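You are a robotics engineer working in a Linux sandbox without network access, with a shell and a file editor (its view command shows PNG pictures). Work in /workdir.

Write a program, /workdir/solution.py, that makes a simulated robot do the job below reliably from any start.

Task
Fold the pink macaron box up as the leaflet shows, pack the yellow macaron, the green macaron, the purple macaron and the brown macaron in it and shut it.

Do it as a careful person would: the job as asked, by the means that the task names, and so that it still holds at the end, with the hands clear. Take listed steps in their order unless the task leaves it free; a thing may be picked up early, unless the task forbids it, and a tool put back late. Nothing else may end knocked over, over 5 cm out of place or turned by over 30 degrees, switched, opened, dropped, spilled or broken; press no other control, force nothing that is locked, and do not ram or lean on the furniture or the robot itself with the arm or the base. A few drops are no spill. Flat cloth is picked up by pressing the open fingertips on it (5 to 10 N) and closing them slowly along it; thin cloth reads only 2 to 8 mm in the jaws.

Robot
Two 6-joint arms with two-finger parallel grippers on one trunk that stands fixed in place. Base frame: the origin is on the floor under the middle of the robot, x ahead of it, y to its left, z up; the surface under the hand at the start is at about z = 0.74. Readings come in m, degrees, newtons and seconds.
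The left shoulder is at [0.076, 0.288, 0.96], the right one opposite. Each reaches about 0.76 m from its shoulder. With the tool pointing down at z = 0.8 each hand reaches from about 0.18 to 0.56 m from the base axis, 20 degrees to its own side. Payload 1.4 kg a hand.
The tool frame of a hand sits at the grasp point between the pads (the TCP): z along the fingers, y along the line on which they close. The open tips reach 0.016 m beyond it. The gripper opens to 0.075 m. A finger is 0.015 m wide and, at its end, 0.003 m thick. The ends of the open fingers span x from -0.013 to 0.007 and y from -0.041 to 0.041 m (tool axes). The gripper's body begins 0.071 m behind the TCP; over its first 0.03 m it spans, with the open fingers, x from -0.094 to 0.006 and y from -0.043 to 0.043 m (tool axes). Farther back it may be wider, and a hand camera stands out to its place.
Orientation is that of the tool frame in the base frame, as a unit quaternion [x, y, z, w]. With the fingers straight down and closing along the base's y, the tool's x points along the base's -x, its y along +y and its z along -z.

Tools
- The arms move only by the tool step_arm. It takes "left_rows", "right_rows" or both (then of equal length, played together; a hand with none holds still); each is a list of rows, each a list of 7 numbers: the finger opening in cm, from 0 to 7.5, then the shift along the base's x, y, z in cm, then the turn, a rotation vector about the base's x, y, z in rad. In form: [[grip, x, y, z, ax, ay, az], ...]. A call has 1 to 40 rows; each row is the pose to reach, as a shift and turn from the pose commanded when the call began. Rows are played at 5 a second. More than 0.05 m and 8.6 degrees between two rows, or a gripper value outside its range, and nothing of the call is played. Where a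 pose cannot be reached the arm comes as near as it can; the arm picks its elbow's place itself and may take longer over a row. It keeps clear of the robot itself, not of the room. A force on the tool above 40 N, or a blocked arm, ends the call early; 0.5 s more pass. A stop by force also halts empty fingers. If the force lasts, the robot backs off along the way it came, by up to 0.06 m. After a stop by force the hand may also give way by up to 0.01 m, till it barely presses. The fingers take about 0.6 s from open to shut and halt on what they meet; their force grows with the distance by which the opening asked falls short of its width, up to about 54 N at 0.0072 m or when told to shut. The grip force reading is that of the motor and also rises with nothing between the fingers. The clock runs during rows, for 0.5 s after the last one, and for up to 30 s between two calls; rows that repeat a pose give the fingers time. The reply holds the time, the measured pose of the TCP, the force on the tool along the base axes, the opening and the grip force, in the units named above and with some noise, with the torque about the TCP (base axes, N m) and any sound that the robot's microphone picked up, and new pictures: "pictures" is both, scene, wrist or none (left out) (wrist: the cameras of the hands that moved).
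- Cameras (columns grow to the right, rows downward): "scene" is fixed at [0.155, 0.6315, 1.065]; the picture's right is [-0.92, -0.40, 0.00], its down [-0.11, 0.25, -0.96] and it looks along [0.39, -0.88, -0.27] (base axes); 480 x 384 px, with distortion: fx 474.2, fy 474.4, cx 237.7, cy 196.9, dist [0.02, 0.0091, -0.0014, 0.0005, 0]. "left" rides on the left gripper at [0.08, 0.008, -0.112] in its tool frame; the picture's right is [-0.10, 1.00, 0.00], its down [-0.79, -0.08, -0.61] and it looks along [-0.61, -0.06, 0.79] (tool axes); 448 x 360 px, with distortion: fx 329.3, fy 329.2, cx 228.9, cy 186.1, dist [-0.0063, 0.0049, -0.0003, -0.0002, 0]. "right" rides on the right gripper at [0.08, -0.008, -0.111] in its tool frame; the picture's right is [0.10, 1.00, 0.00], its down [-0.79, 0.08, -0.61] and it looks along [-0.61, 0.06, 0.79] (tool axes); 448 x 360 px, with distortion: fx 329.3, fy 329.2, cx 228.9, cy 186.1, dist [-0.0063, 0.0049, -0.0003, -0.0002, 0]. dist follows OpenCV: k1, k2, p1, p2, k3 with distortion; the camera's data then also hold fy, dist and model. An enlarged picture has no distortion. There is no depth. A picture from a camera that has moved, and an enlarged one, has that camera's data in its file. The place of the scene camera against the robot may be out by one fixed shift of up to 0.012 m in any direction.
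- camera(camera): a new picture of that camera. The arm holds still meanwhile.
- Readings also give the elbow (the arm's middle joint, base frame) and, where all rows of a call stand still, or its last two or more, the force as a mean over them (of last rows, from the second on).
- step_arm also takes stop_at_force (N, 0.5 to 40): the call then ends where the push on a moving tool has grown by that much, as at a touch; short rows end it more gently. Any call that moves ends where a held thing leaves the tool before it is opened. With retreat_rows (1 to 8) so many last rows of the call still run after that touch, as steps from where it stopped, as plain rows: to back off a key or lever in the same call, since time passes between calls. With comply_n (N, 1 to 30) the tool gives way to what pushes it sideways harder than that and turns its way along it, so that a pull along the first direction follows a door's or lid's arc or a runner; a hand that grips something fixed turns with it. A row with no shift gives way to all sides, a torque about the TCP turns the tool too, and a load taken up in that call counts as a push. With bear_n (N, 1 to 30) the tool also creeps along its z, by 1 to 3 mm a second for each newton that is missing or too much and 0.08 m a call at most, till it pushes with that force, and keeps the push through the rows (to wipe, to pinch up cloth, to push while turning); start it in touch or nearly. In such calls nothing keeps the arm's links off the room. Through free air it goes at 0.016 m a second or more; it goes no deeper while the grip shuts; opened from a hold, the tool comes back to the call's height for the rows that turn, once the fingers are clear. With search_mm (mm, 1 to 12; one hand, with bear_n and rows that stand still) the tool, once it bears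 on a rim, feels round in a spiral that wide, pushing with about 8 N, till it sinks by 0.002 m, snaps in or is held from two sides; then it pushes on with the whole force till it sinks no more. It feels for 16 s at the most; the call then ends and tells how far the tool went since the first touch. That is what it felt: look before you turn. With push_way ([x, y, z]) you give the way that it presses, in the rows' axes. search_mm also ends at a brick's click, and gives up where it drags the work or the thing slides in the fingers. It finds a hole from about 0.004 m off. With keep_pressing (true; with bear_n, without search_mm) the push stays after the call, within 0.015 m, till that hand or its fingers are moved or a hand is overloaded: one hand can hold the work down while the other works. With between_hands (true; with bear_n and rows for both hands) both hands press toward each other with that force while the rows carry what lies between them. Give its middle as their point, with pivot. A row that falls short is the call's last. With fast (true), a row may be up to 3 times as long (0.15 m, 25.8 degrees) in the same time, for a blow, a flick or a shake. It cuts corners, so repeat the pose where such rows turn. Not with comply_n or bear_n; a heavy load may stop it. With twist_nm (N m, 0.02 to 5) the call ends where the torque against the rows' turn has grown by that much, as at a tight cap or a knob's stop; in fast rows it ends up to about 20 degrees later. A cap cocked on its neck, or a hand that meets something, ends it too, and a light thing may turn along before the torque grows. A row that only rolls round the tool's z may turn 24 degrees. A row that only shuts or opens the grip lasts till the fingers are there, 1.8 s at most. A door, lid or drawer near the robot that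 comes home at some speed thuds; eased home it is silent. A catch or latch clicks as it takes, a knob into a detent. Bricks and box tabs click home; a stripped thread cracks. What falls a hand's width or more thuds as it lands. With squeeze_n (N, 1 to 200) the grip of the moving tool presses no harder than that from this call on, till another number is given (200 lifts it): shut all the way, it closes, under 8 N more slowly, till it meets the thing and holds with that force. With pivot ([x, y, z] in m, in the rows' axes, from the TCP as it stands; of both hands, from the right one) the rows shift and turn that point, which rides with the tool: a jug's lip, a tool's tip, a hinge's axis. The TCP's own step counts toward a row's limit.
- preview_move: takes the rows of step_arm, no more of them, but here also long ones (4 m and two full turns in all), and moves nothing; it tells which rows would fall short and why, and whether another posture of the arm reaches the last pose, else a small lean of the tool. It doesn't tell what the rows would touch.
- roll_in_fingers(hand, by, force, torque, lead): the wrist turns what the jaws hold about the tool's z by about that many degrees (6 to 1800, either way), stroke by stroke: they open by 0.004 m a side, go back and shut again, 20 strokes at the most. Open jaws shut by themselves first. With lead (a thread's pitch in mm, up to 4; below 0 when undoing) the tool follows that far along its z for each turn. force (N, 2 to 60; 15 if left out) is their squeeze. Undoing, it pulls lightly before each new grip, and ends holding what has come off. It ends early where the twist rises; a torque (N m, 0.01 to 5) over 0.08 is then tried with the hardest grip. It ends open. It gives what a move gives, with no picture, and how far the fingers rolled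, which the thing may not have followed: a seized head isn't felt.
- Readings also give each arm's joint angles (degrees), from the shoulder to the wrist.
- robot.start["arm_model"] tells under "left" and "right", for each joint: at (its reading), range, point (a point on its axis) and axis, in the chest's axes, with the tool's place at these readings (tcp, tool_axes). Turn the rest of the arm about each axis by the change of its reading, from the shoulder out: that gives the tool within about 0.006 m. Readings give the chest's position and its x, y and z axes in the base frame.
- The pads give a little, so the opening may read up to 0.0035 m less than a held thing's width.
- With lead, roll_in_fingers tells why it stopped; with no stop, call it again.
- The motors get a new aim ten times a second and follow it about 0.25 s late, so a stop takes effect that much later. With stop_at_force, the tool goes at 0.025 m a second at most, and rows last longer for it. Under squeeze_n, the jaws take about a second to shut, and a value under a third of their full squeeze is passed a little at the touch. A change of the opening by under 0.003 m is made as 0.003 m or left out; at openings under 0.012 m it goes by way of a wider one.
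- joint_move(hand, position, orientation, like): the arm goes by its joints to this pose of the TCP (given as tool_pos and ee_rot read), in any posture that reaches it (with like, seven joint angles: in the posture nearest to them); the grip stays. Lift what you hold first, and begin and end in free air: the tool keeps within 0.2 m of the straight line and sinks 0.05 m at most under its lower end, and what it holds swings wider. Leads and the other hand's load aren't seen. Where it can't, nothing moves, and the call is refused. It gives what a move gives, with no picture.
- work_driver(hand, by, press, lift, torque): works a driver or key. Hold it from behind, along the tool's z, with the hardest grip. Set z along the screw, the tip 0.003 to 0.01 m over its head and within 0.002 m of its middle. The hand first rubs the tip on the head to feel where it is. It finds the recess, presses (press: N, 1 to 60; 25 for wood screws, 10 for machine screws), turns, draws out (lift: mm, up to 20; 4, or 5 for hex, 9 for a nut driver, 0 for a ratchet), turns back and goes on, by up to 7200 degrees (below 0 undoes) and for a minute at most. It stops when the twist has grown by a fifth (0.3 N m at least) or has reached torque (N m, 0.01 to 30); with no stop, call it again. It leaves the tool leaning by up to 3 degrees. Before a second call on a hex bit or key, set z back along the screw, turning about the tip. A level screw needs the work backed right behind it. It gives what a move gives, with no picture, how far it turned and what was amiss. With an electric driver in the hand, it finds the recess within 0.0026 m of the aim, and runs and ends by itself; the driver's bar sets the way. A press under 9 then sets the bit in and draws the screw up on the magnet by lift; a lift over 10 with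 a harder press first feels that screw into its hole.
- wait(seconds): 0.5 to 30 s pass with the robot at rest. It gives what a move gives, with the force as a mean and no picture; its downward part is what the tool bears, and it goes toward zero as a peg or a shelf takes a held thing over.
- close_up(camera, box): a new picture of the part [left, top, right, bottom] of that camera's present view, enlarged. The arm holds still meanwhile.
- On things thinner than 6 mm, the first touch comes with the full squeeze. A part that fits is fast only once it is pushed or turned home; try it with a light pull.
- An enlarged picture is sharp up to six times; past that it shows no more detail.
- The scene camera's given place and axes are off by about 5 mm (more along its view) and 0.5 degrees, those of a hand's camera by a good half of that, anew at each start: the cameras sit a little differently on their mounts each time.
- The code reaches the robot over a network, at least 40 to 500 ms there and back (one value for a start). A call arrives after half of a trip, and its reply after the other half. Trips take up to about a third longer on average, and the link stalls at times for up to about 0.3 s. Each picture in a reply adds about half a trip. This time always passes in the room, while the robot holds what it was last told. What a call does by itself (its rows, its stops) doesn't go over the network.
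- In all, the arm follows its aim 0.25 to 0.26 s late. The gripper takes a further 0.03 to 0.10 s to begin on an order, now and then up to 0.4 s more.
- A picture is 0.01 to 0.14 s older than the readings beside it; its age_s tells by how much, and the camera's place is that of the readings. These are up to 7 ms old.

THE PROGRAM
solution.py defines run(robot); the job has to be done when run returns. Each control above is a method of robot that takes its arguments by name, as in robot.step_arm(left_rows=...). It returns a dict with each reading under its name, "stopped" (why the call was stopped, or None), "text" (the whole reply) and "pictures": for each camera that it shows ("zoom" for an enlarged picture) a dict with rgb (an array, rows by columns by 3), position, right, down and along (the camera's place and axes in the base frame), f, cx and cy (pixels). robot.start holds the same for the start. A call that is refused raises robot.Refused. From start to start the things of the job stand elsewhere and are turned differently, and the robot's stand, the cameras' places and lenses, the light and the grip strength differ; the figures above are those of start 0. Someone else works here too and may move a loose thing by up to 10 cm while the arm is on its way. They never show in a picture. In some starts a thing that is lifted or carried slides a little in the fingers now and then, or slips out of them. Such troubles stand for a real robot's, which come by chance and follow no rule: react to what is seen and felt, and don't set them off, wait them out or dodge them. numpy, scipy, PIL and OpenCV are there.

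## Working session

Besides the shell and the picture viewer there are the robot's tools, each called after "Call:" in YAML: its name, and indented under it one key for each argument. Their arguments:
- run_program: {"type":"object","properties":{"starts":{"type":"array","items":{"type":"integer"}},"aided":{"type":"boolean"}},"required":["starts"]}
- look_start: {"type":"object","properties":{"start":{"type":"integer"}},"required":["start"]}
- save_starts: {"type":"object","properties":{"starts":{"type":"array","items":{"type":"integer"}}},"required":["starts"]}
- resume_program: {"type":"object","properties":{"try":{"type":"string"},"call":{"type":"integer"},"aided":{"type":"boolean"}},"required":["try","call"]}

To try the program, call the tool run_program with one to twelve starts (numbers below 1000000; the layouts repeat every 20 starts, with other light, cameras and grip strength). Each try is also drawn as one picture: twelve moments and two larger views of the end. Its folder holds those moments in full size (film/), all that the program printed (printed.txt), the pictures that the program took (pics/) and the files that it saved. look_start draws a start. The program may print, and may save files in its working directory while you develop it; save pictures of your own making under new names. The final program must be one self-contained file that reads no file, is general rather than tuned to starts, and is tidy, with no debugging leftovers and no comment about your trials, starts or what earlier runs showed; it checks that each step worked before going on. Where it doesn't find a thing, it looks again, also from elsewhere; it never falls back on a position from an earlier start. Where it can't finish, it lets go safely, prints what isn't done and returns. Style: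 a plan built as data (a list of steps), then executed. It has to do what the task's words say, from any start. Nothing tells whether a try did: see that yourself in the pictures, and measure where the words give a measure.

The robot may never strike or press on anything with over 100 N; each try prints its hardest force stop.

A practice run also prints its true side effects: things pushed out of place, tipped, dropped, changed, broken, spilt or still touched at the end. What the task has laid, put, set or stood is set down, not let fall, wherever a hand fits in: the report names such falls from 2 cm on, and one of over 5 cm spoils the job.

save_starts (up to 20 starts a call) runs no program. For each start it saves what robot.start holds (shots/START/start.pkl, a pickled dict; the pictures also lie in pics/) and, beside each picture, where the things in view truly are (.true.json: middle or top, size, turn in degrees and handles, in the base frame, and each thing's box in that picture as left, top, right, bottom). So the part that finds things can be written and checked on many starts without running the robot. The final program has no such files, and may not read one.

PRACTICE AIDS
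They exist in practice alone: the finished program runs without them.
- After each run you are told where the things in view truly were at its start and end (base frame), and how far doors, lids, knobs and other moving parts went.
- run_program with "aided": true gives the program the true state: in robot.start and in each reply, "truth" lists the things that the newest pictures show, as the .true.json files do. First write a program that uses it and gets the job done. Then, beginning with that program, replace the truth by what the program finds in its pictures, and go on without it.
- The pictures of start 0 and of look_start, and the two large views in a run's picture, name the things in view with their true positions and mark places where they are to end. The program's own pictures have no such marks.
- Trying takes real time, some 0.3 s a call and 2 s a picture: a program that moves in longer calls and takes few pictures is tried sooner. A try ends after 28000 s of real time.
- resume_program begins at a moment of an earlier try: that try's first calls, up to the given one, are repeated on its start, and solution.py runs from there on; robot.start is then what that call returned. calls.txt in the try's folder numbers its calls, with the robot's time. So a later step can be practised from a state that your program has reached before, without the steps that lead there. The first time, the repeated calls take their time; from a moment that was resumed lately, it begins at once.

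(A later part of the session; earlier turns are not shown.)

```bash
cd /workdir; sed -n 1440,1882p solution.py
```

```text
def bend_wing(job, side):
    """Takes a wing of the raised lid between the fingers and rolls it round its crease."""
    arm, s, name = job.right, SIDES[side], f'{side} wing'
    take_box(job)
    tilt, roll, first = (0, 0, 0) if side == 'far' else (12, -180, 45)
    carry_box(job, *((90, 0) if side == 'far' else (100, -10)))
    job.move(job.left, wall_grip(tilt))

    def wing(angle, v=-232, opening=0):
        return on_panel(name, {**job.box, name: angle}, 86 * s, v, opening, tilt, roll)

    def beyond(u, roll):
        return on_panel('lid', job.box, u, -345, 70, tilt, roll)

    way = [beyond(0, 0)] + ([] if side == 'far' else [beyond(0, -45), beyond(-40, -90)])
    job.move(arm, *way)
    job.move(arm, wing(first, -335, 70), wing(first, opening=70), wing(first), step=20, hold=3)
    job.move(arm, *map(wing, range(130, first, -10)[::-1]))
    job.move(arm, *map(wing, range(120, 69, -10)), wing(70, opening=20), wing(70, -335, 20), step=15)
    job.move(arm, *way[::-1][:2])
    job.move(job.left, wall_grip(0))
    job.believe(**{name: 68})


def bend_flap(job):
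    """Takes the tuck flap between the fingers and bends it over while laying the lid down."""
    arm = job.right
    take_box(job)
    carry_box(job, 60, x=320)
    back, lid = job.angle('back'), job.angle('lid')

    def flap(angle, lowered=1, opening=0, v=-278):
        angles = dict(back=back + (4 - back) * lowered, lid=lid * (1 - lowered), flap=angle)
        return on_panel('flap', angles, -20, v, opening)

    job.move(arm, flap(0, 0, 70, -345))
    job.move(arm, flap(0, 0, 70), flap(0, 0), step=15, hold=3)
    job.move(arm, *(flap(7 * k, k / 10) for k in range(1, 11)), *map(flap, range(75, 131, 5)))
    job.move(arm, *map(flap, range(120, 69, -10)), flap(70, 1, 30), flap(70, 1, 30, -330))
    job.believe(back=16, lid=4, flap=67)


def pin_lid(job):
    """Presses the lid flat on the table with the left hand, which lifts the box's front a little."""
    arm = job.left
    if job.carrying:
        release_box(job)
    job.park(job.right, OVER_FLAT)
    spot, axes = mirrored(arm, ON_LID)
    job.move(arm, (spot + vec(0, 43, 110), axes, 0), (spot + 45 * Z,))
    job.move(arm, (spot + 14 * Z,), step=5)
    job.holder = arm
    job.bear(arm, spot + 7 * Z, 22)
    job.believe(back=7, lid=0)
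    job.observe([job.right], PINNED_CHOICES)


def press_wing(job, side):
    """Folds a wing flat on the pinned lid, so that it springs back to upright only."""
    arm, s, name = job.right, SIDES[side], f'{side} wing'
    if job.holder is None:
        pin_lid(job)
    crease = Crease(67.2 * s, -220, (s, 0))
    arm.tip = vec(7, -37.5 * s, 16)
    stops = [crease.behind(angle, 31, force) for angle, force in
             ((70, 0), (90, 2.5), (110, 4.5), (130, 6), (145, 7), (158, 8), (168, 10), (174, 13))]
    farther = [(place + vec(-10 * s, 6, 0), *rest) for place, *rest in stops]
    for to_u, to_v in ((7, -30), (6, -34), (5, -38), (4, -42)):
        way = (crease.point(30, 75), lean(90, to_u * s, to_v), 75), (crease.point(30, 28),)
        if job.hands.reaches(arm, *way, *farther):
            break
    job.move(arm, *way)
    job.track(arm, stops)
    job.move(arm, *(crease.behind(angle, 33) for angle in (165, 145, 120, 95)), (crease.point(12, 76),), step=8)
    job.believe(**{name: 96})


def unpin_lid(job):
    job.park(job.right, BEHIND)
    if job.holder:
        place = job.left.aimed()
        job.move(job.left, (place,), (place + 3 * Z,), (place + vec(0, 15, 40),), (vec(0, -100, 110),), step=12)
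    job.holder = None
    job.believe(back=14, lid=3)


def shut_lid(job):
    """Pushes the lid down with one hand while a finger of the other guides the flap in behind the front wall."""
    left, right = job.arms

    def horn(angle, out=0, force=0):
        c, s = cos_sin(angle)
        opening = 9.8 * c + 21.2 * s + 2.5
        place = vec(0, 78 - opening / 2 * c + out * s, 30 + opening / 2 * s + out * c)
        return place, lean(0, 0, angle), opening, -force * Y

    def lid(angle, slope, force=0, forward=0, back=90, gap=0):
        place, axes, opening, push = under_lid(back, angle, slope, 48, gap, force)
        return place, axes, opening, push + forward * Y

    job.park_away(right)
    take_box(job, 30)
    carry_box(job, 70, z=30)
    job.park(right, BEHIND)
    job.move(right, under_lid(36, 10, 35, 240, 0), under_lid(36, 10, 30, 200, 70), under_lid(36, 10, 20, 100, 65))
    job.move(right, lid(10, 15, back=36, gap=12), step=15)
    job.move(right, lid(10, 15, back=38), lid(13, 20, 1.5, back=55), lid(16, 28, 2.5, back=72), lid(19, 35, 3, back=88),
             step=6)
    job.move(right, lid(26, 40, 4.5), step=4)
    job.move(left, *(horn(angle, force=2) for angle in (0, 12, 25, 38, 50)), angle=4)
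    job.move(right, lid(42, 48, 4.5), lid(55, 54, 4.5), lid(68, 58, 5), step=3)
    tucking = (40, 68, 6, 0), (30, 68, 7, 1), (20, 70, 8, 1), (16, 76, 10, 1), (20, 80, 11, 1)
    for leaning, angle, force, forward in tucking:
        job.move_both({left: [horn(leaning)], right: [lid(angle, 60, force, forward)]}, step=2, angle=3, hold=2)
    job.move_both({left: [horn(28), horn(28, 10), horn(28, 60)], right: [lid(82, 62, 8, 2)]}, step=6, squeeze_n=200)
    job.carrying = 0
    job.move(right, lid(86, 65, 9, 2), lid(90, 65, 12, 2), step=3, hold=3)
    job.move(right, lid(90, 65), lid(90, 65, gap=60), step=3)
    job.believe(back=89, lid=91, flap=87)


def press_lid(job):
    """Presses a lid that is nearly shut down and forward, close to its flap."""
    arm = job.right
    job.park(job.left, ASIDE)
    job.park(arm, OVER_SHUT)
    job.hover(arm, (vec(0, 30, 110), lean(0, 0, -20), 0))
    job.move(arm, *((vec(0, v, z), None, None, force * vec(0, .15, -1))
                    for v, z, force in ((34, 80, 0), (38, 54, 10), (40, 50, 18))), step=3, hold=3)
    job.move(arm, (vec(0, 40, 54),), (vec(0, 40, 110),), step=6)
    job.believe(back=89, lid=91)


# ---------------------------------------------------------------- the macarons

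SLOTS = [vec(u, v, 3) for us, vs in (((27, -27), (-30, 26)), ((34, -34, 0), (-30, 26, -2))) for u in us for v in vs]
PACKING_X, OVER_WALLS = 360, 74
PEEK = (-15, 40, 145, 0, 10, 8)


def in_box(job, place):
    origin, axes = box_frame(job.box)
    return (place - origin) @ axes


def look_inside(job):
    """Notes which macarons lie in the box, and where."""
    job.park_away(job.hands.other(job.packer))
    job.park(job.packer, PEEK)
    view, = job.observe([job.packer])
    job.packed = {}
    for colour in MACARONS:
        for _, place in find_macarons(view, colour, 3):
            if abs(in_box(job, place)[:2]).max() < 58:
                job.packed.setdefault(colour, in_box(job, place))


def seek_macaron(job, colour):
    """Looks for a macaron from both sides, on the plate and before it."""
    views = []
    for arm in job.arms:
        job.park_away(job.hands.other(arm))
        for x, yaw in ((job.plate - 130, -15), (job.plate - 130, 20), (300, 0)):
            job.park_away(arm, (x, 150, 220, yaw, -10, 20))
            views.append(job.hands.look(arm))
    place = place_macarons(views, job.row, 330).get(colour)
    if place is None:
        raise Trouble(f'the {colour} macaron was not seen')
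    job.macarons[colour] = place


def make_way(job, place):
    """Brings the box to where both hands reach into it, and its lid is not in the way to this place."""
    u, v, _ = in_box(job, place)
    least = -50 if u > 135 else 130
    astray = abs(job.box['x'] - working_x(job, PACKING_X)) > 25 or abs(job.box['yaw']) > 10
    if astray or v < least - 25 or job.carrying or not job.packed:
        job.park_away(job.right)
        take_box(job)
        y = min(place[1] - least, *(other[1] + 50 for other in job.macarons.values()))
        carry_box(job, np.clip(y, -150, 60), x=PACKING_X)
        release_box(job)


def hover_over(job, arm, colour, axes):
    """Brings the open fingers just over a macaron, looking again on the way; gives its place."""
    place = job.macarons.pop(colour)
    job.move(arm, (vec(*place[:2], 110) - 40 * X, axes, 70), step=40)
    for height in (70, 36, 36, 36):
        job.move(arm, (place - height * axes[:, 2] + 6.5 * Z,), hold=2)
        found = [seen for _, seen in find_macarons(job.hands.look(arm), colour) if np.linalg.norm(seen - place) < 130]
        if not found:
            break
        moved, place = np.linalg.norm(found[0] - place), found[0]
        if height == 36 and moved < 5:
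            return place
        if moved > 40:
            job.macarons[colour] = place
            break
        if moved > 15:
            job.rise(arm, 70)
    raise Trouble(f'the {colour} macaron is not where it was')


def stretch(arm, place):
    return np.linalg.norm((place - arm.chain.points[0])[:2])


def leaning_for(arm, place):
    """The hand leans back the more, the farther it reaches."""
    return np.interp(stretch(arm, place), [480, 600], [22, 36])


def check_load(job):
    if not 38 < job.loaded.width < 52:
        job.loaded = None
        raise Trouble('the macaron is not in the fingers')


def pick_macaron(job, colour):
    """Takes a macaron gently by its rim, and lifts it just over the box's walls."""
    arm = job.packer
    job.use(WORLD)
    place = hover_over(job, arm, colour, lean(0, -leaning_for(arm, job.macarons[colour])))
    job.steer(arm, place + 30 * Z)
    job.steer(arm, place + 6.5 * Z)
    job.move(arm, (None, None, 0), hold=8, squeeze_n=3)
    job.loaded, job.taken_from = arm, place
    check_load(job)
    job.move(arm, (vec(*place[:2], OVER_WALLS),), step=12, hold=2)
    job.believe()


def set_down(job, place):
    """Lowers the macaron till it stands on this place, and lifts the open hand off it."""
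    arm = job.loaded
    check_load(job)
    job.steer(arm, place + 40 * Z)
    check_load(job)
    job.steer(arm, place + 21 * Z)
    with suppress(Trouble):
        job.touch(arm, arm.aimed() - 4 * Z, 8)
    job.move(arm, (None, None, 54), hold=3)
    job.loaded = None
    job.move(arm, (vec(*arm.aimed()[:2], 60),), step=10)
    job.move(arm, (None, None, 75), squeeze_n=200)


def put_back(job):
    """Returns a macaron that is still in the hand to where it was taken from."""
    if job.loaded:
        job.use(WORLD)
        arm, place = job.loaded, job.taken_from
        job.move(arm, (vec(*place[:2], OVER_WALLS), lean(0, -leaning_for(arm, place))), step=20)
        set_down(job, place)
        job.believe()


def pack_macaron(job, colour):
    """Brings a macaron to a free place in the box."""
    put_back(job)
    job.fixed = [name for name in PANELS if name not in ('back', 'lid')]
    if colour not in job.macarons:
        seek_macaron(job, colour)
    make_way(job, job.macarons[colour])
    source, target = job.macarons[colour], box_frame(job.box)[0]
    arm = job.packer = min(job.arms, key=lambda arm: max(stretch(arm, source), stretch(arm, target) + 70))
    look_inside(job)
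    if colour in job.packed:
        return
    slot = max(SLOTS, key=lambda slot: min([47] + [np.linalg.norm(slot - other) for other in job.packed.values()]))
    pick_macaron(job, colour)
    leaning = min(leaning_for(arm, job.taken_from) - 8, np.interp(job.box['x'] + slot[0], [255, 340], [-3, 22]))
    job.hover(arm, (vec(*slot[:2], OVER_WALLS), lean(0, -leaning)))
    set_down(job, slot)


# ---------------------------------------------------------------- looking at the result, and letting go

def look_along(job, hand, scans):
    job.inspect(getattr(job, hand), ALONG, *scans)


def look_at_front(job, scans):
    job.inspect(job.left, ACROSS, *scans)


def look_at_wall(job):
    look_at_front(job, [FRONT_CHOICES])


def look_at_raised_lid(job, scans):
    job.park(job.right, BEHIND)
    job.inspect(job.right, OVER_RAISED, *scans)
    job.park(job.right, BEHIND)


def look_at_flat_lid(job, scans):
    job.inspect(job.right, OVER_FLAT, *scans)


def look_from_both_sides(job, pose, scans):
    job.park(job.right, pose)
    job.park(job.left, ACROSS)
    job.observe(job.arms, *scans)


def back_off(job, arm):
    """Opens a hand a little and draws it back along its fingers."""
    arm.tip = FINGERTIP
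    place, axes = arm.pose(arm.aim)
    opening = None if arm is job.loaded else min(arm.width + 12, 75)
    job.move(arm, (place, None, opening), hold=2, **({} if arm is job.loaded else dict(squeeze_n=200)))
    job.move(arm, (place - 60 * axes[:, 2] + 10 * Z,), step=10)


def withdraw(job):
    """Gets both hands clear of the box after a trouble."""
    if not job.box:
        return
    job.believe()
    lid_up = job.angle(*FRONT) > 240
    for arm in sorted(job.arms[::-1], key=lambda arm: arm is job.holder):
        with suppress(Trouble):
            if arm is job.left and job.carrying:
                job.move(arm, wall_grip(0, 0, job.carrying), step=10, angle=4)
                release_box(job)
            else:
                back_off(job, arm)
        with suppress(Trouble):
            place = arm.aimed()
            if arm is job.right and lid_up and place[1] < -76 and abs(place[0]) < 120:
                job.move(arm, (vec(place[0], -350, place[2] + 10),))
            job.park(arm, BEHIND if arm is job.right and lid_up else ASIDE)
    job.holder, job.carrying = None, 0
    with suppress(Trouble):
        job.observe(job.arms)


# ---------------------------------------------------------------- the plan

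# A step is done once, then looked at, and done again while its check fails.
Step = namedtuple('Step', 'name act look check tries needed', defaults=[3, lambda job: True])


def stands(creases, low, high=180):
    """A check that these creases together are folded so far."""
    return lambda job: low <= job.angle(*creases) <= high


def latched(job):
    return 'click' in job.hands.heard and 255 < job.angle(*FRONT) < 285


def shut(job):
    return job.angle('back') > 82 and job.angle('back', 'lid') > 175


def tray_steps():
    for side in SIDES:
        yield Step(f'fold the {side} side up', partial(fold_side, side=side),
                   partial(look_along, hand='right', scans=[side_choices(side)]), stands([side], 85), 7)
    for side, end in (('near', 'back'), ('far', 'back'), ('far', 'front'), ('near', 'front')):
        ear = f'{side} {end} ear'
        yield Step(f'fold the {ear} in', partial(fold_ear, side=side, end=end),
                   partial(look_along, hand='left' if end == 'front' else 'right', scans=[grid({ear: (-40, 110)})]),
                   stands([ear], 65), 4)
    look_at_strip = partial(look_at_front, scans=[STRIP_CHOICES])
    yield Step('raise the front wall', raise_front, look_at_strip, stands(FRONT, 35), 6)
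    yield Step('crease the top of the front wall', crease_ridge, look_at_strip, stands(['ridge', 'inner'], 42))
    for side in SIDES:
        yield Step(f'set the {side} side upright', partial(square_side, side=side),
                   partial(look_along, hand='left', scans=[grid({side: (75, 95)})]), stands([side], 84), 3,
                   stands([side], 0, 87))
    yield Step('roll the inner wall into its slots', roll_front, look_at_wall, latched, 5)
    yield Step('seat the front wall', seat_front, look_at_wall, stands(FRONT, 255, 285), 2)


def lid_steps():
    look_at_back = partial(look_at_raised_lid, scans=[LID_CHOICES])
    yield Step('raise the back wall', raise_back, look_at_back, stands(['back'], 26), 4)
    for side in SIDES:
        wing = f'{side} wing'
        yield Step(f'bend the {wing} of the lid', partial(bend_wing, side=side),
                   partial(look_at_raised_lid, scans=[grid({wing: (0, 90)})]), stands([wing], 50), 4)
    yield Step('bend the tuck flap', bend_flap,
               partial(look_at_raised_lid, scans=[LID_CHOICES, grid(dict(flap=(0, 90)))]), stands(['flap'], 55), 4)
    for side in SIDES:
        wing = f'{side} wing'
        yield Step(f'crease the {wing}', partial(press_wing, side=side),
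                   partial(look_at_flat_lid, scans=[PINNED_CHOICES, grid({wing: (0, 110)})]), stands([wing], 88), 4)
    yield Step('let the lid go', unpin_lid, partial(look_from_both_sides, pose=BEHIND, scans=[LID_CHOICES]),
               stands(FRONT, 255, 285), 2)
    yield Step('raise the back wall again', raise_back, look_at_back, stands(['back'], 26), 4)
    yield Step('seat the front wall again', seat_front, look_at_wall, stands(FRONT, 255, 285), 2)


def build_plan():
    plan = [Step('find the blank and the macarons', survey, lambda job: None, lambda job: bool(job.box)),
            Step('make room to fold', nudge_plate, look_at_plate, lambda job: job.plate > 408, 2,
                 lambda job: job.plate < NARROW),
            *tray_steps(), *lid_steps()]
    plan += [Step(f'pack the {colour} macaron', partial(pack_macaron, colour=colour), look_inside,
                  lambda job, colour=colour: colour in job.packed, 5) for colour in MACARONS]
    look_at_lid = partial(look_from_both_sides, pose=ASIDE, scans=[SHUT_CHOICES])
    plan += [Step('shut the lid', shut_lid, look_at_lid, stands(['back', 'lid'], 130, 200), 4),
             Step('press the lid home', press_lid, look_at_lid, shut, 3, lambda job: not shut(job))]
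    return plan


def attempt(job, name, action):
    """Says whether an action went through; after a trouble, the hands are drawn back."""
    try:
        action(job)
        return True
    except Trouble as trouble:
        print(f'{name}: {trouble}')
        withdraw(job)
        return False


def perform(job, step):
    """Tries a step till its check holds; says whether it does."""
    if not step.needed(job):
        return True
    for _ in range(step.tries):
        attempt(job, step.name, step.act)
        if any(attempt(job, step.name, step.look) for _ in range(2)) and step.check(job):
            return True
    return False


def run(robot):
    job, plan = Job(robot), build_plan()
    for number, step in enumerate(plan):
        if not perform(job, step):
            attempt(job, 'put the macaron back', put_back)
            withdraw(job)
            print('Not done: ' + '; '.join(step.name for step in plan[number:]))
            return
    print('The box is folded, packed and shut.')
```

```bash
cd /workdir/runs/102_start101; ls; grep -n -i "stop\|force on" calls.txt | head; sed -n 1,3p calls.txt | cut -c1-300; wc -l calls.txt; cat /workdir/t/tr
```

```text
calls.txt
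film
film.png
pics
printed.txt
solution.py
1 1.2 s joint_move
2 2.2 s joint_move
3 4.2 s step_arm
957 calls.txt
#!/bin/bash
# tr RUN [before] [max]: troubles with the lines before them
/workdir/t/lg $1 "touch" | grep -B${2:-2} -A1 -m${3:-3} "! stopped\|! .*short" | sed 's/the force on the tool passed its limit at/F/; s/(the readings.*//; s/; the commanded.*//' | cut -c1-150
```

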